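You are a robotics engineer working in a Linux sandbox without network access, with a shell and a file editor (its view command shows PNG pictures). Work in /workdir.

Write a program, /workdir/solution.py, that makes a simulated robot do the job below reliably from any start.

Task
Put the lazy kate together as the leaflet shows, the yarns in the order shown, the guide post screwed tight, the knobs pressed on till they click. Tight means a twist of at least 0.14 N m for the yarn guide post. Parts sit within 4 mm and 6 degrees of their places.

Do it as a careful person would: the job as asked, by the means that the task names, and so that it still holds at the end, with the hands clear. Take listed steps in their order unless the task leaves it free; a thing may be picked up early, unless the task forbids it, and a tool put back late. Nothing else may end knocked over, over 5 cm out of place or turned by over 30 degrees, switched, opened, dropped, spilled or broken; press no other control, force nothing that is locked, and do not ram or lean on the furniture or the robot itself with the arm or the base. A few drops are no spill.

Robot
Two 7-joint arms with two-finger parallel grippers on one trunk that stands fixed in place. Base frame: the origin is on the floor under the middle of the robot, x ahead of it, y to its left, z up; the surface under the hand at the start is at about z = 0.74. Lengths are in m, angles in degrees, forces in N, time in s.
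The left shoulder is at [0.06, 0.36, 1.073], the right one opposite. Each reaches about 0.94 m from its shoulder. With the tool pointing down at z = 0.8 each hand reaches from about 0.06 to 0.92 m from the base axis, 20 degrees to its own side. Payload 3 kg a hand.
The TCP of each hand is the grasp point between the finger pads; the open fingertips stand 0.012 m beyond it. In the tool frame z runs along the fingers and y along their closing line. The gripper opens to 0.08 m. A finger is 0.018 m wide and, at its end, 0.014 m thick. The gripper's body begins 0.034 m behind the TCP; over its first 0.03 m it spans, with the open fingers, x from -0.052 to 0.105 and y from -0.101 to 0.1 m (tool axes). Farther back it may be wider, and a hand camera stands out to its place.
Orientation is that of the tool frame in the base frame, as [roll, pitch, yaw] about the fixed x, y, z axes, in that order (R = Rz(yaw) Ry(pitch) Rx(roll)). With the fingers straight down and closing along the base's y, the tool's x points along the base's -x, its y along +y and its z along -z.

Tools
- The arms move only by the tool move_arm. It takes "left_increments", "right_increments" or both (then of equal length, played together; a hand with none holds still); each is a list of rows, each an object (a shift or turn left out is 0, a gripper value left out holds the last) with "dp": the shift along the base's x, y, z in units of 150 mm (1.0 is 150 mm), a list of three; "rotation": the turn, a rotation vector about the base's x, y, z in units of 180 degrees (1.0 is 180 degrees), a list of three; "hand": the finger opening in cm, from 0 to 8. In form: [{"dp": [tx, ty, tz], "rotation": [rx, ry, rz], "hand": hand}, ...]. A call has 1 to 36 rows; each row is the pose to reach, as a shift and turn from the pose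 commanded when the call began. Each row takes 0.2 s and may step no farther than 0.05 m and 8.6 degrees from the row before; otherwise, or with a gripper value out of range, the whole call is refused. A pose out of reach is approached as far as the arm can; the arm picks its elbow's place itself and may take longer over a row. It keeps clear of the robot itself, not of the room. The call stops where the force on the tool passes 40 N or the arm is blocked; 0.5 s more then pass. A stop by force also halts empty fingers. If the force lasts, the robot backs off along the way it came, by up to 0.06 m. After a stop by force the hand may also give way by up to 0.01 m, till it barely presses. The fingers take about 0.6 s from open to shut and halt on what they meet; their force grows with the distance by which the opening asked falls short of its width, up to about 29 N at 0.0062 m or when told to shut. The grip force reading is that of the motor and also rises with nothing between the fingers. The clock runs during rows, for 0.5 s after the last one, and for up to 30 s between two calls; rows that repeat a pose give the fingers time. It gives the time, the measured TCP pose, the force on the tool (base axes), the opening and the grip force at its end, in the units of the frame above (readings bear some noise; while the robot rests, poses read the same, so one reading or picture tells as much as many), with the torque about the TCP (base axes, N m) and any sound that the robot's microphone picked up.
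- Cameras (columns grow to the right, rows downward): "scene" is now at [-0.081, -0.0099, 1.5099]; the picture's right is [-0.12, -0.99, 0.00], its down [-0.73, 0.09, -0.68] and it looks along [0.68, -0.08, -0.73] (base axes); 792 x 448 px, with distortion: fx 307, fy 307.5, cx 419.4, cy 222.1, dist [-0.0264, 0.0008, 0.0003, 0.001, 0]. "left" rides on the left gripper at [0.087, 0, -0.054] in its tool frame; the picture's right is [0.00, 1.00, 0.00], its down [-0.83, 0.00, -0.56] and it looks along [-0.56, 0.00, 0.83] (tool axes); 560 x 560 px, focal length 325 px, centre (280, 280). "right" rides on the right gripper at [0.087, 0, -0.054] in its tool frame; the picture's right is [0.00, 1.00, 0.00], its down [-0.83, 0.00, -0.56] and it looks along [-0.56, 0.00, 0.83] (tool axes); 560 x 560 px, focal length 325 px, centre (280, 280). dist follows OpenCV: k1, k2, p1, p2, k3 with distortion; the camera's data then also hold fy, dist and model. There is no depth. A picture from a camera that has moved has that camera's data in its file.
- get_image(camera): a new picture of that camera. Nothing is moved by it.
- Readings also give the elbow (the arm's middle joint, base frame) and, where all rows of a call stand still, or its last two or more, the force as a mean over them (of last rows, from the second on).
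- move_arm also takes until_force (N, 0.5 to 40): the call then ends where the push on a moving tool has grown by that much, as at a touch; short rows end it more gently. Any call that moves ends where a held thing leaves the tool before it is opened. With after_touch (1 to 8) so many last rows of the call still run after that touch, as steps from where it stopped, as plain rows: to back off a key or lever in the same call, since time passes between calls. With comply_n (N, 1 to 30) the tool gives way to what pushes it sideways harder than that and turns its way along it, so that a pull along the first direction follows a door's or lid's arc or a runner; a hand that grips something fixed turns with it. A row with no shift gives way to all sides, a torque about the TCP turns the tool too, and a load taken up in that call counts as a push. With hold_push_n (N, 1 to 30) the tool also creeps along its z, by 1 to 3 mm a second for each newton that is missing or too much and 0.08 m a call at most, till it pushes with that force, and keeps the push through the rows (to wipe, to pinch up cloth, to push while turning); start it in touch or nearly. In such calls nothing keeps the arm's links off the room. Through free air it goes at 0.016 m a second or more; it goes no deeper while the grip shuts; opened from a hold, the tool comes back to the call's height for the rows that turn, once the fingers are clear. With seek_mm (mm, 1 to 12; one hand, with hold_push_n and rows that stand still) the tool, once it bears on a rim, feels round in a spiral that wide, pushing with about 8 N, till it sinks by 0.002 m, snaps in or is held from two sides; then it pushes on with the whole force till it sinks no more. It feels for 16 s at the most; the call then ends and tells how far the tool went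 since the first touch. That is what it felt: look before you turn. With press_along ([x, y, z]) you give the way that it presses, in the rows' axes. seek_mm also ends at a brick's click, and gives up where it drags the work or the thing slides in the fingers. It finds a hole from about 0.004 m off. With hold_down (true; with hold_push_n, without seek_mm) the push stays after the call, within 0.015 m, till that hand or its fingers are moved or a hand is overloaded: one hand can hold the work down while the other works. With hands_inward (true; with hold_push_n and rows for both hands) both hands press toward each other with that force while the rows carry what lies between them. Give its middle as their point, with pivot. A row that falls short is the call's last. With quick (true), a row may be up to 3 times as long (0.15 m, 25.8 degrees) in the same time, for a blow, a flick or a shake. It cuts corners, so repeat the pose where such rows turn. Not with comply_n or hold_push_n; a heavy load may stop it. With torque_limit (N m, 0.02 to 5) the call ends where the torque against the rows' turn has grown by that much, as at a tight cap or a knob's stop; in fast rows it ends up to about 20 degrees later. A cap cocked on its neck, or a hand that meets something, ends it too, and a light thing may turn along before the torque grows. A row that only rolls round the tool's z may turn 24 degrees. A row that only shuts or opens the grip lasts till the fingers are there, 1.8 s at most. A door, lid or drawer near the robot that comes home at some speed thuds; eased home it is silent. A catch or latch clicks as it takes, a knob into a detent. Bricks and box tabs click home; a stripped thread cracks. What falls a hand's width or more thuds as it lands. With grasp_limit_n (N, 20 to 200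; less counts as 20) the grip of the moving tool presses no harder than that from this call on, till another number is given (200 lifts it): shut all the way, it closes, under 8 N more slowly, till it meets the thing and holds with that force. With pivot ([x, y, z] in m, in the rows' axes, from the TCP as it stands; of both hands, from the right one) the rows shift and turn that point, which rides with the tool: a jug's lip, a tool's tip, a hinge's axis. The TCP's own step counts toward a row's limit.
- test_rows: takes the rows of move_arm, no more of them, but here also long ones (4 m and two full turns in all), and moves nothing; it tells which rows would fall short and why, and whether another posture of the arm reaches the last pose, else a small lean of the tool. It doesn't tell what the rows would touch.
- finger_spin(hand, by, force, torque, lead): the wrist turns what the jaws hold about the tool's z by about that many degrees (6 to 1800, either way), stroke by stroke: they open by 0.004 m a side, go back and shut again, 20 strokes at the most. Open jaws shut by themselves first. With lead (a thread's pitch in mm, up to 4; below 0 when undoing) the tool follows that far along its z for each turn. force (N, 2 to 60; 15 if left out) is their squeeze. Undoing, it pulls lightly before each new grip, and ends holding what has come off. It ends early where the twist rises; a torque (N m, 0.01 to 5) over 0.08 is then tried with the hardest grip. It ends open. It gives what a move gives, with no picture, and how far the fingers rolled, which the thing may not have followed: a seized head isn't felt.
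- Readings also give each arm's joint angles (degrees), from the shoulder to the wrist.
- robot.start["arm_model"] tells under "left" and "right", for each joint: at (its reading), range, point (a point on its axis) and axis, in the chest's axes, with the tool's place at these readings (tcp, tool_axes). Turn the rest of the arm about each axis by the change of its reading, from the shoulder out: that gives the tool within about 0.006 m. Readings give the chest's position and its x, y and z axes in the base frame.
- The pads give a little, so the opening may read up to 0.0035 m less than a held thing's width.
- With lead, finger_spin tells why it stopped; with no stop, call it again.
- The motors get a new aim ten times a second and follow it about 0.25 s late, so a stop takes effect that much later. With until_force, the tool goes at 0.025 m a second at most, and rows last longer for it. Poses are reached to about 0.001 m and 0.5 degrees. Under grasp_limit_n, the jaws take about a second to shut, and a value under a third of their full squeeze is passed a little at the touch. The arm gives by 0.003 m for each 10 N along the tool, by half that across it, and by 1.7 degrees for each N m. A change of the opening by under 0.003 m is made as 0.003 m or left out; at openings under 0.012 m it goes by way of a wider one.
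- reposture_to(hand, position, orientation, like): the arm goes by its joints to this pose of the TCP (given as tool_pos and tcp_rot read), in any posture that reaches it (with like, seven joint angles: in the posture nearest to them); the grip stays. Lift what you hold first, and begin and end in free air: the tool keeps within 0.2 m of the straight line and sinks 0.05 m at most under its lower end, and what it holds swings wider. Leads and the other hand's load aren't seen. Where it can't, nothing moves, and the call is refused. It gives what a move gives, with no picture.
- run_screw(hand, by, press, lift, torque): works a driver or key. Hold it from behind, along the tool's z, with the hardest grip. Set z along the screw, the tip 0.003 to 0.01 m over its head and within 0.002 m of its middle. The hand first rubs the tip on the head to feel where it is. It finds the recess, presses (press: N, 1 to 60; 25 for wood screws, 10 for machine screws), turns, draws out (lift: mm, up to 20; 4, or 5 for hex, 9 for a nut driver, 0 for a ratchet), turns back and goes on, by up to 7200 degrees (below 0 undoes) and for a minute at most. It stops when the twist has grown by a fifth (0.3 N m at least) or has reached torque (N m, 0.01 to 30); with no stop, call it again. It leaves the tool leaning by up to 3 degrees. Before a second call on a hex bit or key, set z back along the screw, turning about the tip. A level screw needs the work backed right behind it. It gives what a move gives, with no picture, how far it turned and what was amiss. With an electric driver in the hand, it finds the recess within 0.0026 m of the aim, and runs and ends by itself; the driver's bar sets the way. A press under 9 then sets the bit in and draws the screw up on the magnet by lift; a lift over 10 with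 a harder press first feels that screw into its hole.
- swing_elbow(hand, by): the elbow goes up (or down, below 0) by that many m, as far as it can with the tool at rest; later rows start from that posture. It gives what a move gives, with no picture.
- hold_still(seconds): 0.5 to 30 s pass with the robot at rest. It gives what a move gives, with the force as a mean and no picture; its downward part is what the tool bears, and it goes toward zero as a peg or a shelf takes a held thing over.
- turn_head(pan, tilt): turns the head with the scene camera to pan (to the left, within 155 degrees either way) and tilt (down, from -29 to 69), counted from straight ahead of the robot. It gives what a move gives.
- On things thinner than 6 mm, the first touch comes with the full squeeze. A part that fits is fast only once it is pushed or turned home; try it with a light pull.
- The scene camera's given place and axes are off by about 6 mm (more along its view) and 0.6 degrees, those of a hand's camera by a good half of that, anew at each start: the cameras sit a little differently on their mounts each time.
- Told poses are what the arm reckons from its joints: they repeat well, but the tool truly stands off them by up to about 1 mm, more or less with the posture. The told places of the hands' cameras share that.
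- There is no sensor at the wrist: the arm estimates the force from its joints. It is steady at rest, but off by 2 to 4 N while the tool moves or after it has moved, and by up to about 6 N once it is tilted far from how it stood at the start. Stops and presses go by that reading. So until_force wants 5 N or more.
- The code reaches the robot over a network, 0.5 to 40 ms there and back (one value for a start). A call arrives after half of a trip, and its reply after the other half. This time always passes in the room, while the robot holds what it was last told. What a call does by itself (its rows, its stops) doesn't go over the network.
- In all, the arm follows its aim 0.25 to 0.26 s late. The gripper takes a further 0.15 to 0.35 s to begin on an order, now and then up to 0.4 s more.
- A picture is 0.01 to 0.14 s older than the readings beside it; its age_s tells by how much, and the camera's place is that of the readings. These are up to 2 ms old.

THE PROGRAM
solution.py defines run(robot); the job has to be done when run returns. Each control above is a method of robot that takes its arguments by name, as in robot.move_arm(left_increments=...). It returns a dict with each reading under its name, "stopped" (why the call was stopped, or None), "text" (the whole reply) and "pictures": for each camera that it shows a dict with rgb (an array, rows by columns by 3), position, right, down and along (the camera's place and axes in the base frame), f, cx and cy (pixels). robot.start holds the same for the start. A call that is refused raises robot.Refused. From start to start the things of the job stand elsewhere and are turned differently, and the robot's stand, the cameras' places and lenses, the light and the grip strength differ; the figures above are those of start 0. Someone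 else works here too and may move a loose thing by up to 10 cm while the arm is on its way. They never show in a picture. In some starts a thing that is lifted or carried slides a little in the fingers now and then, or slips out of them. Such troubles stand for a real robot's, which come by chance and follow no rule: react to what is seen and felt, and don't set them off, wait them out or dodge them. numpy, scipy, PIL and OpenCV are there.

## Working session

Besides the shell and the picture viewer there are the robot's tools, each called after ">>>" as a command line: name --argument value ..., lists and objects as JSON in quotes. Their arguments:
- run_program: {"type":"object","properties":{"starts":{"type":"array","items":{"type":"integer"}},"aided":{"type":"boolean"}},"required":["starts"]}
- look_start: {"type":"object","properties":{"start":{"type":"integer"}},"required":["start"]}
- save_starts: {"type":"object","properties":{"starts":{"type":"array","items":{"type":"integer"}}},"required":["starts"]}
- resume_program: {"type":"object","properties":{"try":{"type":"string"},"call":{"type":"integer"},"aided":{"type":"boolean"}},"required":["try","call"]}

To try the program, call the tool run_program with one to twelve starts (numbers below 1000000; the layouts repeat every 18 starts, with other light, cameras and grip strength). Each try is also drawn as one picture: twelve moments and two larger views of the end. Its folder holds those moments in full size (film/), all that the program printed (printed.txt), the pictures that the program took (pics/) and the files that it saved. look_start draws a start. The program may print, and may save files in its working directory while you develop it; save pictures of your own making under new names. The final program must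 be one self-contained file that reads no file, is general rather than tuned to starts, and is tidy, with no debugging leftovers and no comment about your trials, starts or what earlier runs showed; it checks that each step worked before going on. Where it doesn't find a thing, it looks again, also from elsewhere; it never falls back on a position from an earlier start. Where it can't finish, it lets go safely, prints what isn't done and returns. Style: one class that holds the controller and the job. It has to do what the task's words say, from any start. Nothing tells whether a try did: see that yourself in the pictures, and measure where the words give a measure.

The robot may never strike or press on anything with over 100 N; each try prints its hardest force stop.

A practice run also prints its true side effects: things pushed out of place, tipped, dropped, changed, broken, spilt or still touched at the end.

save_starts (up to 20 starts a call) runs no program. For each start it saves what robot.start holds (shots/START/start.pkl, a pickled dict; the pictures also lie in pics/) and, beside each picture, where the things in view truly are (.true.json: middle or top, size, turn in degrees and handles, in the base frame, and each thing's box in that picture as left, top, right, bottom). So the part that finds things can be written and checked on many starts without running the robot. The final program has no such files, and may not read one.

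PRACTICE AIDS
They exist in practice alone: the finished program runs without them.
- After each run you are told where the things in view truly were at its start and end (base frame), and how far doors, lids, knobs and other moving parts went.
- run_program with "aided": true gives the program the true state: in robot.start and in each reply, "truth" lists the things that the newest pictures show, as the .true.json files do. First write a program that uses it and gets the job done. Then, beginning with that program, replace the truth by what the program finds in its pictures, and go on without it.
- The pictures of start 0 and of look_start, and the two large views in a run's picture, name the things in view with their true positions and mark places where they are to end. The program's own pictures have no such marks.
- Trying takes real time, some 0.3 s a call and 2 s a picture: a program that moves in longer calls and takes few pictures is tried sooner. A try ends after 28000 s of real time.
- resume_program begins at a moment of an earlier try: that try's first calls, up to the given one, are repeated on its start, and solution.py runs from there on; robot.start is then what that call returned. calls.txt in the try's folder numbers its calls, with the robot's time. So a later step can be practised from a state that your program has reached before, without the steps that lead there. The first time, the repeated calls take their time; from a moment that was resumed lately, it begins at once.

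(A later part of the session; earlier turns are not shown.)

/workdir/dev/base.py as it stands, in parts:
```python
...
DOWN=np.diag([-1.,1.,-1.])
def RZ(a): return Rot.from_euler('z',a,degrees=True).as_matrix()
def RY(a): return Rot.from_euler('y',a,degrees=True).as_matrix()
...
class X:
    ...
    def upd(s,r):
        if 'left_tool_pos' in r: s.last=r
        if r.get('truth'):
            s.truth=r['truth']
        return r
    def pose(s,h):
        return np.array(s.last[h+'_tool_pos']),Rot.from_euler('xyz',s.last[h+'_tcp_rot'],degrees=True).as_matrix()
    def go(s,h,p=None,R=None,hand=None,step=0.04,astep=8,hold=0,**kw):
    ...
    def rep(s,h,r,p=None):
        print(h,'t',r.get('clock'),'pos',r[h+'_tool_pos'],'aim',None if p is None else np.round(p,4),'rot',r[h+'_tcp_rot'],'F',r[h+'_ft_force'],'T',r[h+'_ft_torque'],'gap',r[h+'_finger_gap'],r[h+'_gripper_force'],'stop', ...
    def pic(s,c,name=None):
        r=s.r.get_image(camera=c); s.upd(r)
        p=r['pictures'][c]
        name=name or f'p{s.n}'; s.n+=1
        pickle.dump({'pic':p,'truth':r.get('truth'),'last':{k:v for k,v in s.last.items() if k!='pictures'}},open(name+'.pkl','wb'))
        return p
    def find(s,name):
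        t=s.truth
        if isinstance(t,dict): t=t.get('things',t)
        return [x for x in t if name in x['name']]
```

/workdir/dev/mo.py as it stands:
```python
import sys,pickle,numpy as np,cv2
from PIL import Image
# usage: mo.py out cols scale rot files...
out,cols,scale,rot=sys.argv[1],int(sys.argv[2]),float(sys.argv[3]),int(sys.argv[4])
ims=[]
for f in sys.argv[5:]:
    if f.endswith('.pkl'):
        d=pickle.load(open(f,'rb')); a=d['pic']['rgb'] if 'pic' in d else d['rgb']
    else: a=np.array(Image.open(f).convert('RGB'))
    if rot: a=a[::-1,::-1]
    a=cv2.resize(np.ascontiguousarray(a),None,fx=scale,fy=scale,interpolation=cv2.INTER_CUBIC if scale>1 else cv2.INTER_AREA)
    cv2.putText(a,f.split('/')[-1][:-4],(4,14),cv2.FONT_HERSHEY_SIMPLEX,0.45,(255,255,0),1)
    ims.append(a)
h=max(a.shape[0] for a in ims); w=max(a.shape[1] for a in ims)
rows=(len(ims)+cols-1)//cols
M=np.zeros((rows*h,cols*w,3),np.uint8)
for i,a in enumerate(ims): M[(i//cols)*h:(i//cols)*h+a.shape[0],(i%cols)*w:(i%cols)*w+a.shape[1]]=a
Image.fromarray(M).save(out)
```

View /workdir/dev/o.png

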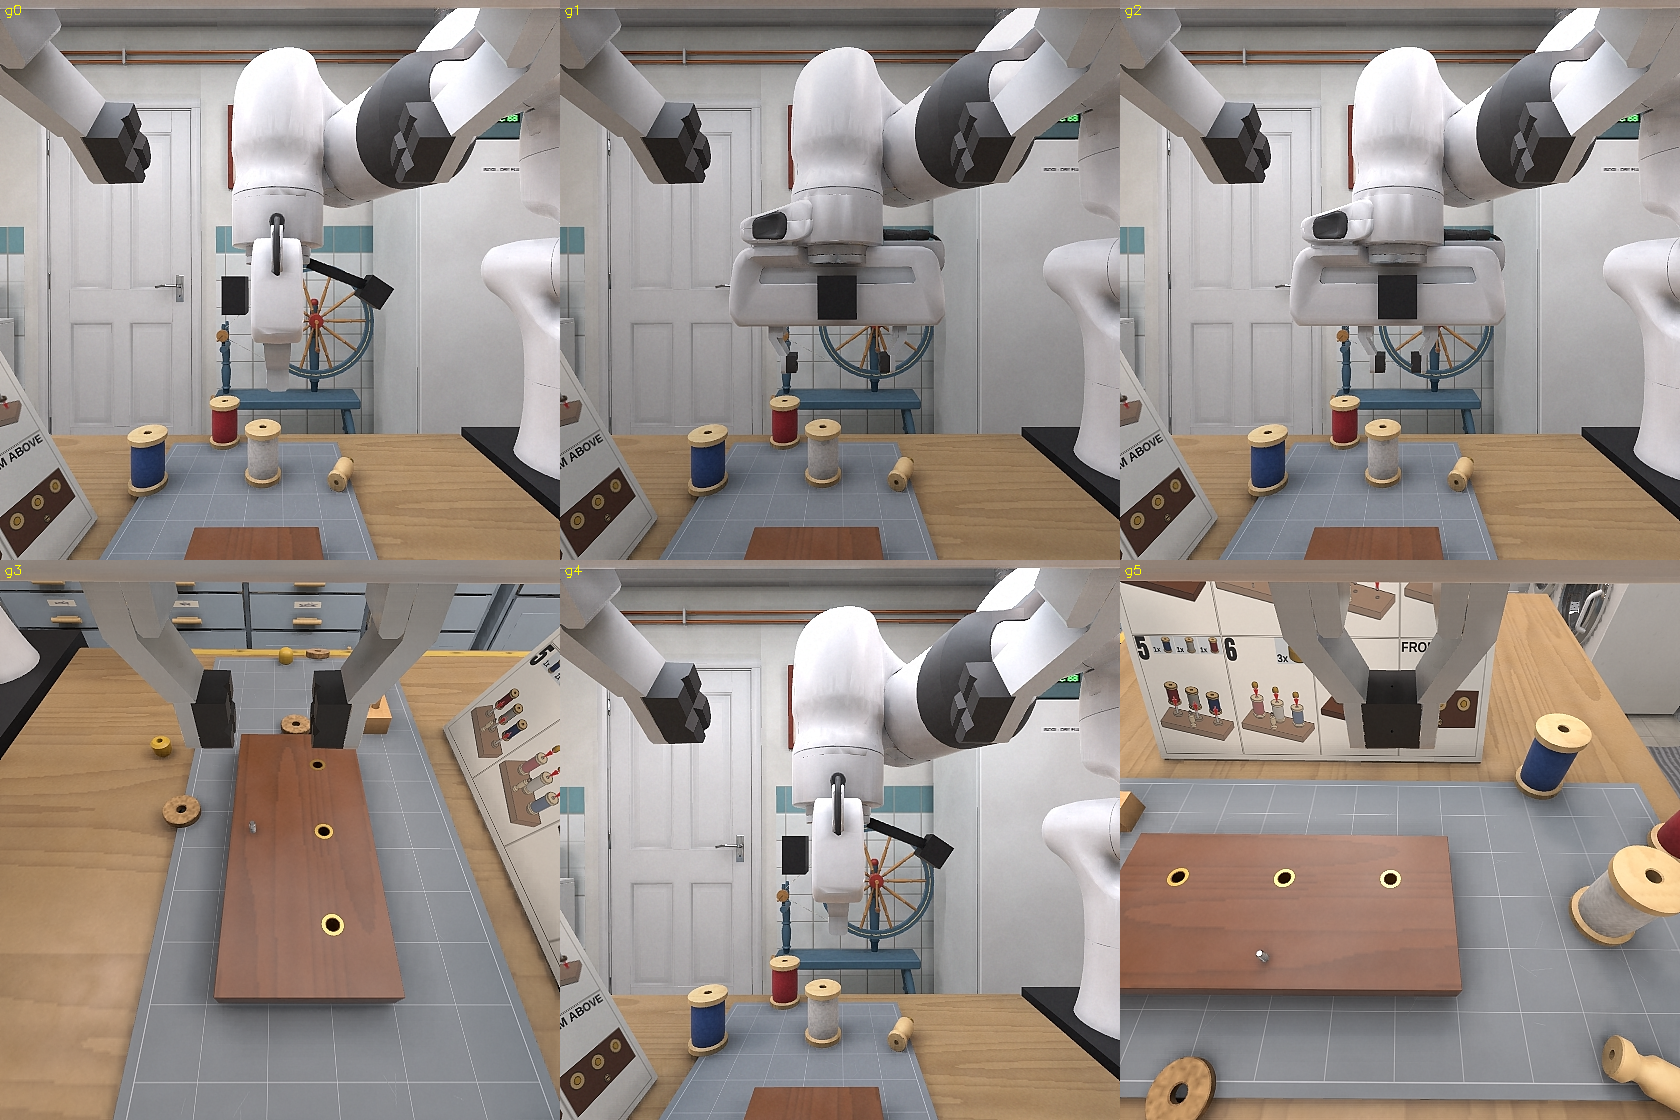

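```bash
cd /workdir; cat > dev/crop.py <<'E'
import sys,pickle,numpy as np,cv2
from PIL import Image
# crop.py out height [gain] file:x0,y0,x1,y1 ...
out,H,g=sys.argv[1],int(sys.argv[2]),float(sys.argv[3])
ims=[]
for a in sys.argv[4:]:
    f,b=a.split(':'); x0,y0,x1,y1=map(int,b.split(','))
    if f.endswith('.pkl'): im=pickle.load(open(f,'rb'))['pic']['rgb']
    else: im=np.array(Image.open(f).convert('RGB'))
    c=im[y0:y1,x0:x1]; s=H/c.shape[0]
    c=(255*(c/255.)**g).astype(np.uint8)
    ims.append(cv2.resize(c,(int(c.shape[1]*s),H),interpolation=cv2.INTER_CUBIC))
Image.fromarray(np.hstack(ims)).save(out)
E
R=runs/004_start6; python3 dev/crop.py dev/o.png 560 0.55 $R/g0.pkl:390,365,490,470 $R/g0.pkl:150,150,360,390 $R/g1.pkl:220,170,400,260 
```

```text
(no output)
```

View /workdir/dev/o.png

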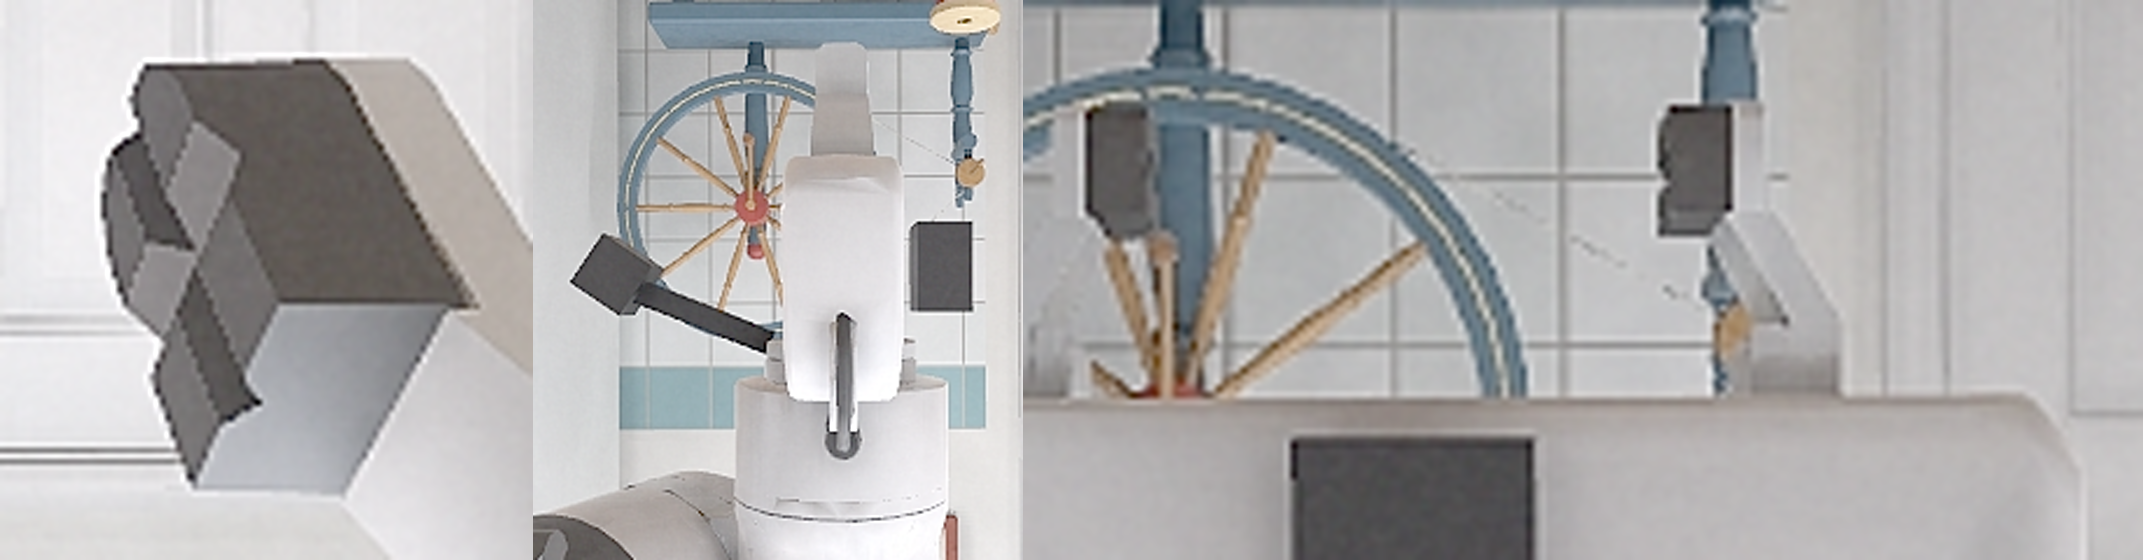

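```bash
cd /workdir; cat > dev/cal.py <<'E'
import pickle,numpy as np,cv2,sys
from scipy.optimize import least_squares
from scipy.spatial.transform import Rotation as Rot
from scipy.ndimage import map_coordinates
def load(f):
    d=pickle.load(open(f,'rb')); return d['pic'],d['last']
def camR(p): 
    R=np.array([p['right'],p['down'],p['along']]).T
    u,_,v=np.linalg.svd(R); return u@v
def proj(p,X,d=np.zeros(6)):
    R=camR(p); t=p['position']+R@d[:3]; R=R@Rot.from_rotvec(d[3:]).as_matrix()
    Y=(np.atleast_2d(X)-t)@R
    return Y[:,:2]/Y[:,2:]*p['f']+[p['cx'],p['cy']]
def ray(p,uv,d=np.zeros(6)):
    R=camR(p); t=p['position']+R@d[:3]; R=R@Rot.from_rotvec(d[3:]).as_matrix()
    uv=np.atleast_2d(uv); v=np.c_[(uv-[p['cx'],p['cy']])/p['f'],np.ones(len(uv))]@R.T
    return t,v
def onz(p,uv,z,d=np.zeros(6)):
    t,v=ray(p,uv,d); return t+v*((z-t[2])/v[:,2])[:,None]
def rings(p):
    im=p['rgb'].astype(np.float32)
    y=im[...,1]-im[...,2]
    m=((y>45)&(im[...,1]>0.72*im[...,0])).astype(np.uint8)
    cs,hi=cv2.findContours(m,cv2.RETR_CCOMP,cv2.CHAIN_APPROX_NONE)
    out=[]
    for c,h in zip(cs,hi[0]):
        if h[3]<0 or len(c)<12: continue
        (x,yy),(a,b),an=cv2.fitEllipse(c)
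        if not(6<a and b<40): continue
        if im[int(yy),int(x)].max()>60: continue
        th=np.linspace(0,2*np.pi,48,endpoint=False); ca,sa=np.cos(np.radians(an)),np.sin(np.radians(an))
        e=np.c_[a/2*np.cos(th),b/2*np.sin(th)]@np.array([[ca,sa],[-sa,ca]])
        s=np.linspace(1.15,2.2,43); P=np.array([x,yy])+e[:,None]*s[None,:,None]
        g=map_coordinates(cv2.GaussianBlur(im[...,1],(0,0),0.6),[P[...,1],P[...,0]],order=3)
        dg=-np.gradient(g,axis=1); k=dg.argmax(1)
        out.append(P[np.arange(48),k])
    return out
if __name__=='__main__':
    R=sys.argv[1]; b=np.array(eval(sys.argv[2]))
    for h in('right','left'):
        obs=[]
        for k in range(10):
            p,l=load(f'{R}/cal_{h}_{k}.pkl')
            for pts in rings(p):
                c=onz(p,pts,0.78).mean(0); j=int(round((c[1]-b[1])/0.09))
                if abs(c[0]-b[0]-0.03)<0.02 and abs(j)<=1: obs.append((k,p,j+1,pts))
        def res(x,ret=False):
            r=[]
            for k,p,j,pts in obs:
                H=x[6:15].reshape(3,3)[j]; Q=onz(p,pts,H[2],x[:6])[:,:2]
                A=np.c_[2*Q,np.ones(len(Q))]; s=np.linalg.lstsq(A,(Q**2).sum(1),rcond=None)[0]
                r.append(s[:2]-H[:2])
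                if ret: print(k,j,np.round(1000*r[-1],2),round(1000*np.sqrt(s[2]+s[0]**2+s[1]**2),2))
            return np.concatenate(r)*1000
        x0=np.r_[np.zeros(6),[[b[0]+0.03,b[1]+0.09*j,0.78] for j in(-1,0,1)][0],b[0]+0.03,b[1],0.78,b[0]+0.03,b[1]+.09,0.78]
        s=least_squares(res,x0,x_scale=1e-3)
        C=np.linalg.inv(s.jac.T@s.jac)*np.mean(s.fun**2)
        print(h,len(obs),'d',np.round(s.x[:3]*1000,2),np.round(np.degrees(s.x[3:6]),2),'rms',np.sqrt(np.mean(s.fun**2)),'sd',np.round(1000*np.sqrt(np.diag(C))[:3],2)); print(np.round(s.x[6:].reshape(3,3),4))
        if h=='right': res(s.x,True)
        np.save(f'{R}/d_{h}.npy',s.x[:6])
E
python3 dev/cal.py runs/004_start6 "[0.575,-0.02]"
python3 - <<'E'
import sys; sys.path.insert(0,'dev')
from cal import *
p,l=load('runs/004_start6/g0.pkl'); d=np.load('runs/004_start6/d_left.npy')
def f(u,v):
    t,r=ray(p,[150+(u-533)*240/560,150+v*240/560],d); X=t+r[0]*(-0.12-t[1])/r[0,1]
    return np.round(1000*np.array([-(X[0]-0.55),0.98-X[2]]),1)
for n,q in dict(cam1=(605,235),cam2=(571,281),cam3=(630,314),cam4=(663,262),box1=(972,223),box2=(972,310),box3=(912,223),w1=(947,385),w2=(735,385)).items(): print(n,f(*q))
E
```

```text
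right 27 d [-2.04 -0.32 -4.75] [-0.39 -0.15 -0.12] rms 0.11934110109556488 sd [0.16 0.15 0.44]
[[ 0.5964 -0.115   0.7777]
 [ 0.5964 -0.02    0.7776]
 [ 0.5964  0.0751  0.7778]]
0 2 [-0.25 -0.28] 9.08
0 0 [-0.21 -0.  ] 8.99
1 2 [ 0.09 -0.15] 9.06
1 0 [ 0.13 -0.06] 9.0
2 2 [0.06 0.03] 9.07
2 1 [ 0.06 -0.13] 9.0
2 0 [ 0.08 -0.15] 9.02
3 0 [-0.15  0.09] 8.96
3 1 [-0.05  0.08] 9.06
3 2 [-0.08  0.11] 9.07
4 0 [ 0.18 -0.17] 8.93
4 1 [ 0.13 -0.01] 9.01
4 2 [0.1  0.06] 9.03
5 0 [0.13 0.05] 9.06
5 1 [0.07 0.09] 9.04
5 2 [ 0.03 -0.05] 9.05
6 2 [ 0.07 -0.07] 8.97
6 1 [ 0.09 -0.11] 9.07
6 0 [0.02 0.03] 9.02
7 2 [0.07 0.35] 8.93
7 1 [-0.03  0.2 ] 9.02
7 0 [0.01 0.12] 9.02
8 2 [-0.09  0.  ] 9.05
8 1 [-0.15 -0.04] 9.04
8 0 [-0.11 -0.03] 9.05
9 1 [-0.11 -0.08] 9.13
9 0 [-0.07  0.11] 9.02
left 27 d [-2.44  0.09 -2.81] [ 0.26 -0.15  0.19] rms 0.11228674088832416 sd [0.15 0.14 0.4 ]
[[ 0.5957 -0.1149  0.7772]
 [ 0.5957 -0.02    0.7773]
 [ 0.5956  0.075   0.7774]]
cam1 [ 99.  -48.1]
cam2 [113.3 -67.3]
cam3 [ 88.7 -81.1]
cam4 [ 74.9 -59.4]
box1 [-54.  -43.5]
box2 [-53.9 -79.8]
box3 [-29.  -43.4]
w1 [ -43.4 -111. ]
w2 [  45.  -110.8]
```

```bash
cd /workdir; cat > dev/ortho.py <<'E'
import sys; sys.path.insert(0,'dev')
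from cal import *
from PIL import Image
def ortho(f,d,c,ax,L=0.05,W=0.03,s=8000):
    """view resampled on the plane through the axis that faces the camera; mm grid"""
    p,l=load(f); t,_=ray(p,[0,0],d); c=np.array(c,float); ax=np.array(ax,float); ax/=np.linalg.norm(ax)
    side=np.cross(ax,c-t); side/=np.linalg.norm(side)
    a,b=np.meshgrid(np.arange(-W,W,1/s),-np.arange(-L,L,1/s))
    uv=proj(p,(c+a[...,None]*side+b[...,None]*ax).reshape(-1,3),d).reshape(*a.shape,2).astype(np.float32)
    im=cv2.remap(p['rgb'],uv[...,0],uv[...,1],cv2.INTER_CUBIC)
    for k in range(-int(L*200),int(L*200)+1):
        y=int((L-k*0.005)*s); im[y:y+1,::4]=(0,255,0) if k else (255,0,0); cv2.putText(im,str(k*5),(0,y),0,0.35,(255,255,0))
    for k in range(-int(W*200),int(W*200)+1):
        x=int((W+k*0.005)*s); im[::4,x:x+1]=(0,255,0) if k else (255,0,0)
    return im
E
python3 - <<'E'
import sys; sys.path.insert(0,'dev')
from ortho import *
R='runs/003_start6/'; dr=np.load('runs/004_start6/d_right.npy'); dl=np.load('runs/004_start6/d_left.npy')
a=np.radians(-117); ax=[np.cos(a),np.sin(a),0]
ims=[ortho(R+'p7.pkl',dr,[0.45,-0.309,0.761],ax,W=0.02),ortho(R+'p9.pkl',dr,[0.45,-0.309,0.761],ax,W=0.02),ortho(R+'p6.pkl',dr,[0.533,-0.02,0.778],[0,0,1],W=0.012),
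ortho(R+'p10.pkl',dl,[0.685,0.25,0.85],[0,0,1],W=0.012),ortho(R+'p11.pkl',dl,[0.398,0.135,0.751],[0,0,1],W=0.02),ortho(R+'p13.pkl',dl,[0.564,0.364,0.759],[0,0,1],W=0.02)]
Image.fromarray(np.hstack(ims)).save('dev/o.png')
E
```

```text
(no output)
```

View /workdir/dev/o.png

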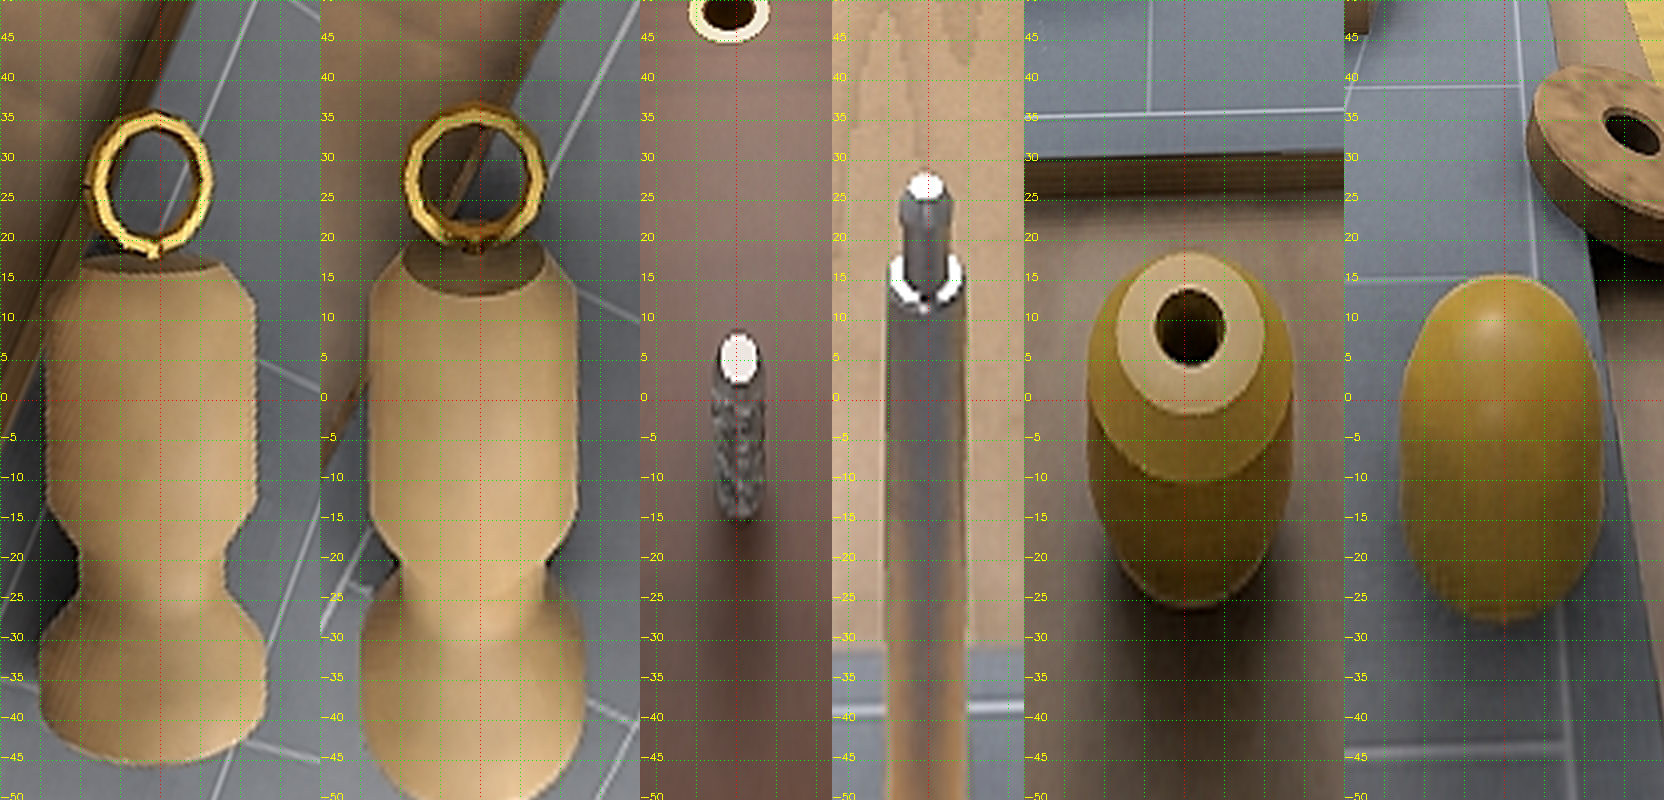

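```bash
cd /workdir; cat >> dev/base.py <<'E'
def T(yaw,tilt=0): return RZ(yaw)@RY(tilt)@DOWN
def extra(r):
    print('   EXTRA',{k:v for k,v in r.items() if not(k.startswith('left_') or k.startswith('right_') or k in('text','pictures','truth','chest position','chest axes','head pan, tilt','clock'))})
def tr(x,name):
    x.pic('scene'); print('   TRUTH',[(t['centre'],t['yaw'],t['tilt']) for t in x.find(name)])
E
cat > dev/e3.py <<'E'
def run(robot):
    x=X(robot); h='right'
    b=np.array([0.5755,-0.02])
    c=np.array([0.45,-0.309,0.7615]); a=np.radians(-117); ax=np.array([np.cos(a),np.sin(a),0])
    g=c+ax*0.003+[0,0,0.001]
    R=T(63,-25)
    x.go(h,g+[0,0,0.12],R,hand=5); x.go(h,g+[0,0,0.02],R); x.pic(h); x.go(h,g,R,step=0.01)
    x.go(h,hand=0); x.pic(h)
    x.go(h,g+[0,0,0.15])
    s=np.array([b[0]-0.03,b[1]-0.09,0.778+0.0405])
    x.go(h,s+[0,0,0.1],T(0,10)); x.go(h,s+[0,0,0.1],T(-90,65)); print(x.last['right_joint angles']); x.pic(h)
    x.go(h,s+[0,0,0.01],T(-90,65)); r=x.go(h,s+[0,0,-0.006],T(-90,65),step=0.002,until_force=5); extra(r)
    x.pic(h); x.go(h,hand=6); x.go(h,s+[0,-0.04,0.03]); x.go(h,s+[0,-0.04,0.12]); tr(x,'post')
    s=np.array(x.find('post')[0]['centre']); s[2]=0.778+0.045
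    x.go(h,s+[0,0,0.1],T(60)); x.go(h,s+[0,0,0.04],T(60));x.pic(h); x.go(h,s,T(60),step=0.02); x.go(h,hand=0); x.pic(h)
    x.go(h,s+[0,0,0.03])
    st=np.array([b[0]-0.047,b[1],s[2]])
    x.go(h,st+[0,0,0.03],T(0)); x.pic(h)
    x.go('left',[0.53,0.16,0.86],T(-90,-30)); x.pic('left')
    x.go(h,st+[0,0,0.018],T(0),hold=2); x.pic('left'); x.pic(h)
    r=x.go(h,st+[0,0,-0.002],T(0),step=0.002,until_force=5); extra(r); x.pic('left'); tr(x,'post')
E
cat dev/base.py dev/e3.py > solution.py; python3 - <<'E'
import sys; sys.path.insert(0,'dev')
from cal import *
p,l=load('runs/003_start6/p6.pkl'); d=np.load('runs/004_start6/d_right.npy')
print(onz(p,[289.5,293],0.792,d))
E
```

```text
[[ 0.5264489  -0.01975046  0.792     ]]
```

```bash
cd /workdir; sed -i 's/b\[0\]-0.047/b[0]-0.0491/' dev/e3.py; cat dev/base.py dev/e3.py > solution.py
```

```text
(no output)
```

>>> run_program --starts '[6]' --aided true

```text
start 6: the program ran to its end; ended at 36 s after 34 calls; force stops 0; side effects: kate guide is still touched; picture: runs/005_start6/film.png
truly, at the start (base frame, m): steel spindle middle [0.685, 0.195, 0.814], turned -90.0 degrees; cork brake pad middle [0.621, 0.391, 0.75], turned 78.0 degrees; red yarn bobbin middle [0.653, -0.418, 0.788], turned 2.0 degrees; steel spindle middle [0.685, 0.25, 0.814], turned -90.0 degrees; cork brake pad middle [0.443, 0.026, 0.752], turned 84.0 degrees; white yarn bobbin middle [0.575, -0.31, 0.788], turned 63.0 degrees; steel spindle middle [0.685, 0.305, 0.814], turned -90.0 degrees; cork brake pad middle [0.576, 0.181, 0.752], turned -93.0 degrees; blue yarn bobbin middle [0.747, -0.292, 0.788], turned -31.0 degrees; end knob middle [0.398, 0.135, 0.751], turned 60.0 degrees; end knob middle [0.564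, 0.364, 0.759], turned -38.0 degrees; end knob middle [0.723, 0.339, 0.759], turned 168.0 degrees; yarn guide post middle [0.45, -0.309, 0.761], turned -27.0 degrees; kate base middle [0.575, -0.02, 0.77], turned -90.0 degrees; grey work board middle [0.595, -0.02, 0.757], turned -90.0 degrees; lazy kate leaflet middle [0.884, -0.02, 0.873], turned -90.0 degrees
truly, at the end (base frame, m): cork brake pad middle [0.621, 0.391, 0.75], turned 78.0 degrees; red yarn bobbin middle [0.653, -0.418, 0.788], turned 2.0 degrees; cork brake pad middle [0.443, 0.026, 0.752], turned 84.0 degrees; white yarn bobbin middle [0.575, -0.31, 0.788], turned 63.0 degrees; cork brake pad middle [0.576, 0.181, 0.752], turned -93.0 degrees; blue yarn bobbin middle [0.747, -0.292, 0.788], turned -31.0 degrees; end knob middle [0.398, 0.135, 0.751], turned 60.0 degrees; end knob middle [0.564, 0.364, 0.759], turned -38.0 degrees; yarn guide post middle [0.527, -0.02, 0.82], turned 119.0 degrees; kate base middle [0.575, -0.02, 0.77], turned -90.0 degrees; grey work board middle [0.595, -0.02, 0.757], turned -90.0 degrees; lazy kate leaflet middle [0.884, -0.02, 0.873], turned -90.0 degrees
p None {}
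right t 17.7 pos [0.5449, -0.1493, 0.8483] aim [ 0.5455 -0.15    0.8485] rot [179.9, -65.0, 90.0] F [-1.8, -0.3, -3.0] T [0.2, 0.18, -0.48] gap 0.0602 0.0 stop None {}
right t 18.8 pos [0.546, -0.1507, 0.939] aim [ 0.5455 -0.15    0.9385] rot [180.0, -64.9, 89.9] F [-3.1, 0.0, -0.3] T [0.07, -0.18, -0.73] gap 0.0602 0.0 stop None {}
   TRUTH [([0.546, -0.109, 0.815], 179.0, 0)]
right t 23.3 pos [0.546, -0.1087, 0.9228] aim [ 0.546 -0.109  0.923] rot [180.0, -0.5, -119.7] F [-0.4, -0.2, 0.1] T [0.2, -0.09, 0.04] gap 0.0602 0.0 stop None {}
right t 24.2 pos [0.5455, -0.1082, 0.8632] aim [ 0.546 -0.109  0.863] rot [180.0, 0.4, -120.3] F [-0.5, -0.1, 2.5] T [0.12, -0.02, 0.12] gap 0.0602 0.1 stop None {}
right t 25.3 pos [0.5462, -0.1094, 0.823] aim [ 0.546 -0.109  0.823] rot [-179.8, -0.1, -119.7] F [-0.7, 0.3, 1.0] T [0.03, 0.0, -0.06] gap 0.0602 0.0 stop None {}
right t 27.1 pos [0.546, -0.1093, 0.823] aim [ 0.5462 -0.1094  0.823 ] rot [179.9, -0.2, -119.7] F [-2.3, -0.4, 0.9] T [0.17, 0.06, 0.25] gap 0.0256 23.2 stop None {}
right t 27.8 pos [0.5462, -0.1096, 0.8523] aim [ 0.546 -0.109  0.853] rot [179.9, -0.3, -119.7] F [1.1, 1.2, -1.2] T [0.02, 0.08, -0.1] gap 0.0256 22.7 stop None {}
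right t 30.0 pos [0.527, -0.0195, 0.8533] aim [ 0.5264 -0.02    0.853 ] rot [-179.9, -0.1, -179.9] F [-2.8, -0.3, 0.0] T [0.18, -0.22, 0.05] gap 0.0256 23.0 stop None {}
left t 32.9 pos [0.5297, 0.1598, 0.8598] aim [0.53 0.16 0.86] rot [180.0, 30.1, 89.8] F [0.9, 0.0, 2.4] T [0.2, 0.03, -0.13] gap 0.08 0.0 stop None {}
right t 34.0 pos [0.5264, -0.0205, 0.8415] aim [ 0.5264 -0.02    0.841 ] rot [-179.9, 0.0, -179.8] F [-2.8, 0.9, 1.2] T [-0.06, -0.28, -0.09] gap 0.0256 22.9 stop None {}
right t 36.5 pos [0.5263, -0.0195, 0.8274] aim [ 0.5264 -0.02    0.821 ] rot [-179.9, 0.0, -179.9] F [-1.4, -1.6, 1.8] T [0.22, 0.04, -0.14] gap 0.0251 23.3 stop stopped in row 9 (right hand): the force on the tool changed by as much as was asked; the commanded pose now lies on the row's line, as far along as the tool got {}
   EXTRA {'stopped': "stopped in row 9 (right hand): the force on the tool changed by as much as was asked; the commanded pose now lies on the row's line, as far along as the tool got", "right joints allow a turn about the tool's z of": [120.0, -280.0], 'stopped in row 9 (right hand)': "the force on the tool changed by as much as was asked; the commanded pose now lies on the row's line, as far along as the tool got"}
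   TRUTH [([0.527, -0.02, 0.82], 119.0, 0)]
```

```bash
cd /workdir; R=runs/005_start6; head -14 $R/printed.txt | cut -c1-220; python3 dev/mo.py dev/o.png 4 0.75 1 $R/p{1,2,3,6,7,9,10,11}.pkl
```

```text
right t 2.3 pos [0.4487, -0.3114, 0.8831] aim [ 0.4486 -0.3117  0.8825] rot [-179.8, 25.2, -116.8] F [0.2, 0.1, 0.5] T [0.12, 0.23, 0.07] gap 0.0499 0.1 stop None {}
right t 3.4 pos [0.4485, -0.3119, 0.782] aim [ 0.4486 -0.3117  0.7825] rot [179.7, 24.9, -117.3] F [-1.8, 1.6, -1.0] T [0.07, -0.25, -0.27] gap 0.0499 0.0 stop None {}
right t 4.3 pos [0.4495, -0.3114, 0.7628] aim [ 0.4486 -0.3117  0.7625] rot [-179.7, 25.0, -116.6] F [-1.4, 0.3, 2.5] T [-0.14, -0.18, -0.14] gap 0.0499 0.1 stop None {}
right t 5.7 pos [0.4484, -0.3114, 0.7628] aim [ 0.4495 -0.3114  0.7628] rot [-179.7, 25.0, -117.1] F [-1.2, 0.5, 0.8] T [0.0, -0.04, -0.26] gap 0.0251 22.5 stop None {}
right t 7.0 pos [0.4487, -0.312, 0.9123] aim [ 0.4486 -0.3117  0.9125] rot [-179.8, 24.9, -116.8] F [-2.4, 0.4, -1.4] T [0.14, -0.14, -0.48] gap 0.0251 23.0 stop None {}
right t 9.3 pos [0.5457, -0.1097, 0.9183] aim [ 0.5455 -0.11    0.9185] rot [179.9, -10.0, -180.0] F [-3.1, -0.5, 1.2] T [0.05, -0.22, 0.01] gap 0.0251 22.8 stop None {}
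right t 12.4 pos [0.5467, -0.1107, 0.9184] aim [ 0.5455 -0.11    0.9185] rot [-179.5, -64.9, 89.5] F [-3.1, 0.3, 0.9] T [-0.06, -0.06, -0.48] gap 0.0251 23.2 stop None {}
[9.8, 16.8, 2.2, 131.0, 85.2, 62.2, 36.2]
right t 13.5 pos [0.5445, -0.1093, 0.8295] aim [ 0.5455 -0.11    0.8285] rot [-179.8, -64.9, 90.0] F [-3.8, -0.5, 0.4] T [-0.06, 0.07, -0.81] gap 0.0251 22.6 stop None {}
right t 15.6 pos [0.5455, -0.1103, 0.8182] aim [ 0.5455 -0.11    0.8125] rot [-179.8, -65.0, 89.9] F [-3.5, -0.3, 0.1] T [0.04, 0.01, -0.48] gap 0.0251 22.8 stop stopped in row 8 (right hand): the force on the tool chang
   EXTRA {'stopped': "stopped in row 8 (right hand): the force on the tool changed by as much as was asked; the commanded pose now lies on the row's line, as far along as the tool got", "right joints allow a turn about t
right t 16.8 pos [0.5455, -0.1103, 0.8182] aim [ 0.5455 -0.1103  0.8182] rot [-179.8, -65.0, 90.0] F [-3.5, -0.4, 0.1] T [0.05, 0.02, -0.48] gap 0.0602 0.0 stop None {}
right t 17.7 pos [0.5449, -0.1493, 0.8483] aim [ 0.5455 -0.15    0.8485] rot [179.9, -65.0, 90.0] F [-1.8, -0.3, -3.0] T [0.2, 0.18, -0.48] gap 0.0602 0.0 stop None {}
right t 18.8 pos [0.546, -0.1507, 0.939] aim [ 0.5455 -0.15    0.9385] rot [180.0, -64.9, 89.9] F [-3.1, 0.0, -0.3] T [0.07, -0.18, -0.73] gap 0.0602 0.0 stop None {}
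```

View /workdir/dev/o.png

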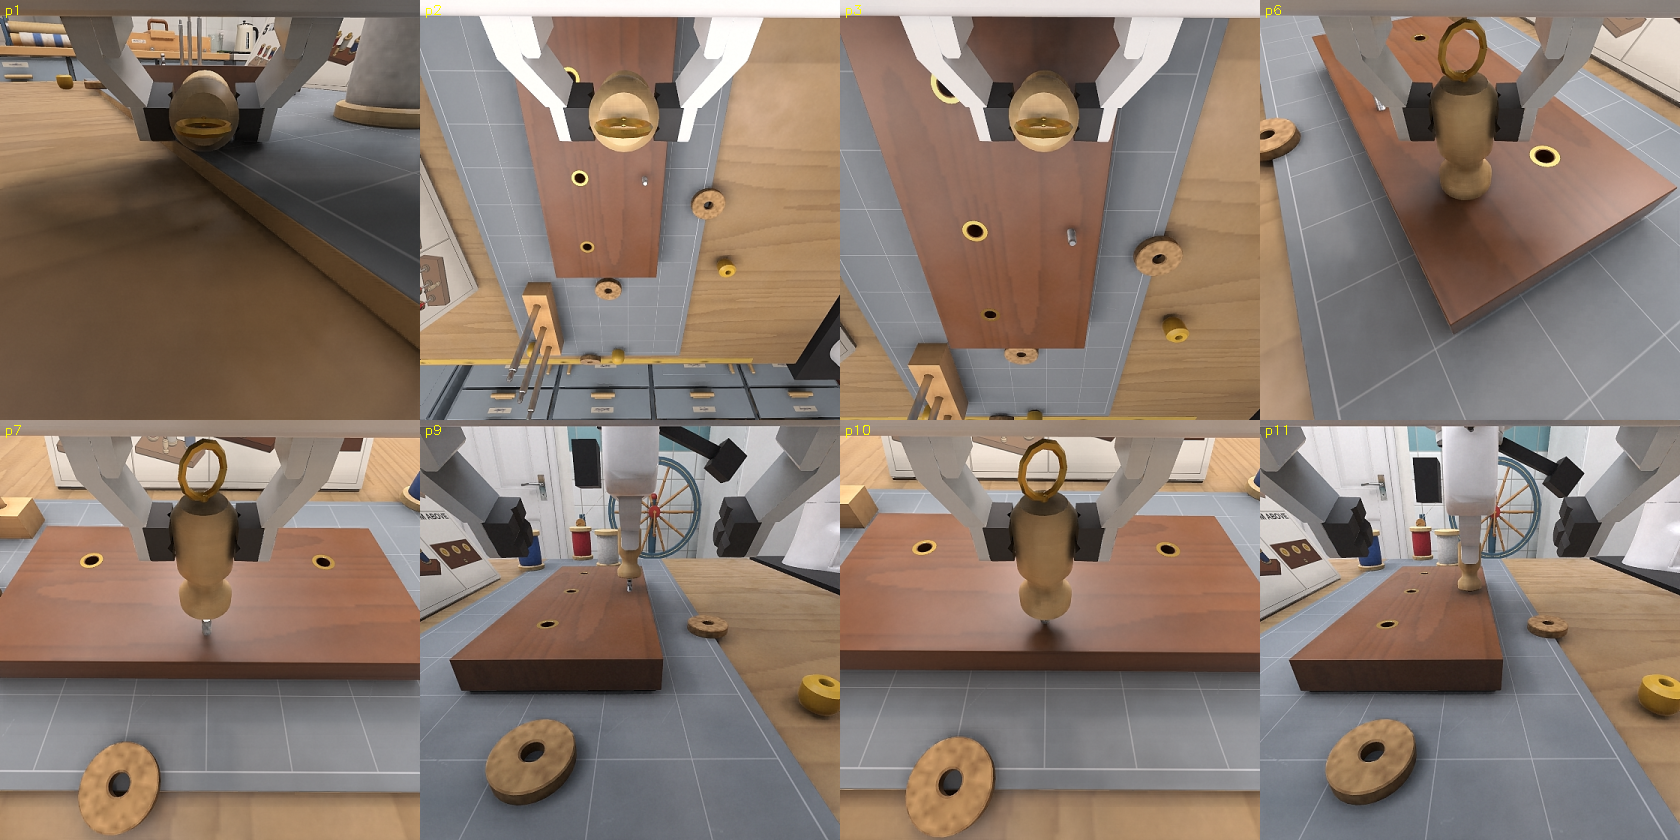

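```bash
cd /workdir; cat > dev/e4.py <<'E'
def run(robot):
    x=X(robot); h='right'
    p0,R0=x.pose(h)
    for k in range(4):
        r=x.upd(robot.finger_spin(hand=h,by=180,lead=1.5,torque=0.2,force=20)); x.rep(h,r); extra(r); x.pic('left'); tr(x,'post')
E
cat dev/base.py dev/e4.py > solution.py
```

```text
(no output)
```

>>> resume_program --try "005_start6" --call 34 --aided true

```text
start 6: the program ran to its end; ended at 107 s after 12 calls; force stops 0; side effects: none; picture: runs/006_start6/film.png
truly, at the start (base frame, m): steel spindle middle [0.685, 0.195, 0.814], turned -90.0 degrees; cork brake pad middle [0.621, 0.391, 0.75], turned 78.0 degrees; red yarn bobbin middle [0.653, -0.418, 0.788], turned 2.0 degrees; steel spindle middle [0.685, 0.25, 0.814], turned -90.0 degrees; cork brake pad middle [0.443, 0.026, 0.752], turned 84.0 degrees; white yarn bobbin middle [0.575, -0.31, 0.788], turned 63.0 degrees; steel spindle middle [0.685, 0.305, 0.814], turned -90.0 degrees; cork brake pad middle [0.576, 0.181, 0.752], turned -93.0 degrees; blue yarn bobbin middle [0.747, -0.292, 0.788], turned -31.0 degrees; end knob middle [0.398, 0.135, 0.751], turned 60.0 degrees; end knob middle [0.564, 0.364, 0.759], turned -38.0 degrees; end knob middle [0.723, 0.339, 0.759], turned 168.0 degrees; yarn guide post middle [0.45, -0.309, 0.761], turned -27.0 degrees; kate base middle [0.575, -0.02, 0.77], turned -90.0 degrees; grey work board middle [0.595, -0.02, 0.757], turned -90.0 degrees; lazy kate leaflet middle [0.884, -0.02, 0.873], turned -90.0 degrees
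truly, at the end (base frame, m): cork brake pad middle [0.621, 0.391, 0.75], turned 78.0 degrees; red yarn bobbin middle [0.653, -0.418, 0.788], turned 2.0 degrees; cork brake pad middle [0.443, 0.026, 0.752], turned 84.0 degrees; white yarn bobbin middle [0.575, -0.31, 0.788], turned 63.0 degrees; cork brake pad middle [0.576, 0.181, 0.752], turned -93.0 degrees; blue yarn bobbin middle [0.747, -0.292, 0.788], turned -31.0 degrees; end knob middle [0.398, 0.135, 0.751], turned 60.0 degrees; end knob middle [0.564, 0.364, 0.759], turned -38.0 degrees; yarn guide post middle [0.527, -0.02, 0.818], turned 119.0 degrees; kate base middle [0.575, -0.02, 0.77], turned -90.0 degrees; grey work board middle [0.595, -0.02, 0.757], turned -90.0 degrees; lazy kate leaflet middle [0.884, -0.02, 0.873], turned -90.0 degrees
right t 53.8 pos [0.5267, -0.0197, 0.8271] aim None rot [-180.0, 0.2, 179.8] F [0.2, -0.8, -0.4] T [0.11, 0.08, 0.16] gap 0.0392 0.0 stop None {}
   EXTRA {'stopped': None, 'fingers rolled': 180.0, 'strokes': 3}
   TRUTH [([0.527, -0.02, 0.819], -61.0, 0)]
right t 71.6 pos [0.5266, -0.0198, 0.8269] aim None rot [-179.8, -0.1, 179.5] F [-1.0, 1.7, -2.6] T [-0.1, 0.05, 0.02] gap 0.0392 0.0 stop None {}
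   EXTRA {'stopped': None, 'fingers rolled': 180.0, 'strokes': 3}
   TRUTH [([0.527, -0.02, 0.819], 119.0, 0)]
right t 89.5 pos [0.5261, -0.0198, 0.8266] aim None rot [-179.8, -0.2, 179.7] F [-1.8, -0.3, 0.2] T [0.12, -0.18, -0.02] gap 0.0392 0.2 stop None {}
   EXTRA {'stopped': None, 'fingers rolled': 180.0, 'strokes': 3}
   TRUTH [([0.527, -0.02, 0.818], -61.0, 0)]
right t 107.4 pos [0.5265, -0.0198, 0.8264] aim None rot [-179.8, -0.3, 179.5] F [-2.2, -0.3, -1.6] T [0.24, -0.21, 0.01] gap 0.0392 0.1 stop None {}
   EXTRA {'stopped': None, 'fingers rolled': 180.0, 'strokes': 3}
   TRUTH [([0.527, -0.02, 0.818], 119.0, 0)]
```

```bash
cd /workdir; cat > dev/e4.py <<'E'
def run(robot):
    x=X(robot); h='right'
    p0,R0=x.pose(h)
    for k in range(3):
        r=x.upd(robot.finger_spin(hand=h,by=1200,lead=1,torque=0.2,force=20)); x.rep(h,r); extra(r); x.pic('left'); tr(x,'post')
        if len(r['text'].split('\n'))>0: print([l for l in r['text'].split('\n') if not l.startswith(('left_','right_','chest','head'))])
        if r['fingers rolled']<1000: break
    tr(x,'base')
E
cat dev/base.py dev/e4.py > solution.py; tail -2 runs/006_start6/calls.txt
```

```text
45 107.4 s get_image
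46 107.4 s get_image
```

>>> resume_program --try "005_start6" --call 34 --aided true

```text
start 6: the program ran to its end; ended at 145 s after 7 calls; force stops 0; side effects: none; picture: runs/007_start6/film.png
truly, at the start (base frame, m): steel spindle middle [0.685, 0.195, 0.814], turned -90.0 degrees; cork brake pad middle [0.621, 0.391, 0.75], turned 78.0 degrees; red yarn bobbin middle [0.653, -0.418, 0.788], turned 2.0 degrees; steel spindle middle [0.685, 0.25, 0.814], turned -90.0 degrees; cork brake pad middle [0.443, 0.026, 0.752], turned 84.0 degrees; white yarn bobbin middle [0.575, -0.31, 0.788], turned 63.0 degrees; steel spindle middle [0.685, 0.305, 0.814], turned -90.0 degrees; cork brake pad middle [0.576, 0.181, 0.752], turned -93.0 degrees; blue yarn bobbin middle [0.747, -0.292, 0.788], turned -31.0 degrees; end knob middle [0.398, 0.135, 0.751], turned 60.0 degrees; end knob middle [0.564, 0.364, 0.759], turned -38.0 degrees; end knob middle [0.723, 0.339, 0.759], turned 168.0 degrees; yarn guide post middle [0.45, -0.309, 0.761], turned -27.0 degrees; kate base middle [0.575, -0.02, 0.77], turned -90.0 degrees; grey work board middle [0.595, -0.02, 0.757], turned -90.0 degrees; lazy kate leaflet middle [0.884, -0.02, 0.873], turned -90.0 degrees
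truly, at the end (base frame, m): steel spindle middle [0.685, 0.195, 0.814], turned -90.0 degrees; cork brake pad middle [0.621, 0.391, 0.75], turned 78.0 degrees; red yarn bobbin middle [0.653, -0.418, 0.788], turned 2.0 degrees; cork brake pad middle [0.443, 0.026, 0.752], turned 84.0 degrees; white yarn bobbin middle [0.575, -0.31, 0.788], turned 63.0 degrees; cork brake pad middle [0.576, 0.181, 0.752], turned -93.0 degrees; blue yarn bobbin middle [0.747, -0.292, 0.788], turned -31.0 degrees; end knob middle [0.398, 0.135, 0.751], turned 60.0 degrees; end knob middle [0.564, 0.364, 0.759], turned -38.0 degrees; yarn guide post middle [0.527, -0.02, 0.816], turned 124.0 degrees; kate base middle [0.575, -0.02, 0.77], turned -90.0 degrees; grey work board middle [0.595, -0.02, 0.757], turned -90.0 degrees; lazy kate leaflet middle [0.884, -0.02, 0.873], turned -90.0 degrees
right t 98.8 pos [0.5269, -0.0194, 0.8252] aim None rot [179.9, -0.1, 78.9] F [-1.5, 1.9, 0.3] T [0.04, -0.13, -0.11] gap 0.0392 0.1 stop None {}
   EXTRA {'stopped': None, 'fingers rolled': 1000.0, 'strokes': 7}
   TRUTH [([0.527, -0.02, 0.817], -161.0, 0)]
['clock: 98.8', 'fingers rolled: 1000.0', 'strokes: 7']
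right t 145.0 pos [0.5271, -0.0194, 0.8247] aim None rot [180.0, 0.4, -132.3] F [-2.3, -0.2, 0.8] T [0.17, -0.21, 0.13] gap 0.04 0.0 stop the twist at the wrist rose to the torque asked for {}
   EXTRA {'stopped': 'the twist at the wrist rose to the torque asked for', 'fingers rolled': 441.0, 'strokes': 5}
   TRUTH [([0.527, -0.02, 0.816], 124.0, 0)]
['clock: 145.0', 'fingers rolled: 441.0', 'strokes: 5', 'stopped: the twist at the wrist rose to the torque asked for']
   TRUTH [([0.575, -0.02, 0.77], -90.0, 0)]
```

```bash
cd /workdir; cat > dev/e4.py <<'E'
def run(robot):
    x=X(robot); h='right'
    for tq in (0.2,0.25,0.3,0.4,0.5,0.7,1.0):
        r=x.upd(robot.finger_spin(hand=h,by=60,lead=1,torque=tq,force=30))
        print(tq,[l for l in r['text'].split('\n') if not l.startswith(('left_','right_','chest','head'))])
        x.pic('scene'); print([(t['centre'],t['yaw']) for t in x.find('post')+x.find('base')])
E
cat dev/base.py dev/e4.py > solution.py; tail -8 runs/007_start6/calls.txt
```

```text
34 36.5 s get_image
35 98.8 s finger_spin
36 98.8 s get_image
37 98.8 s get_image
38 145.0 s finger_spin
39 145.0 s get_image
40 145.0 s get_image
41 145.0 s get_image
```

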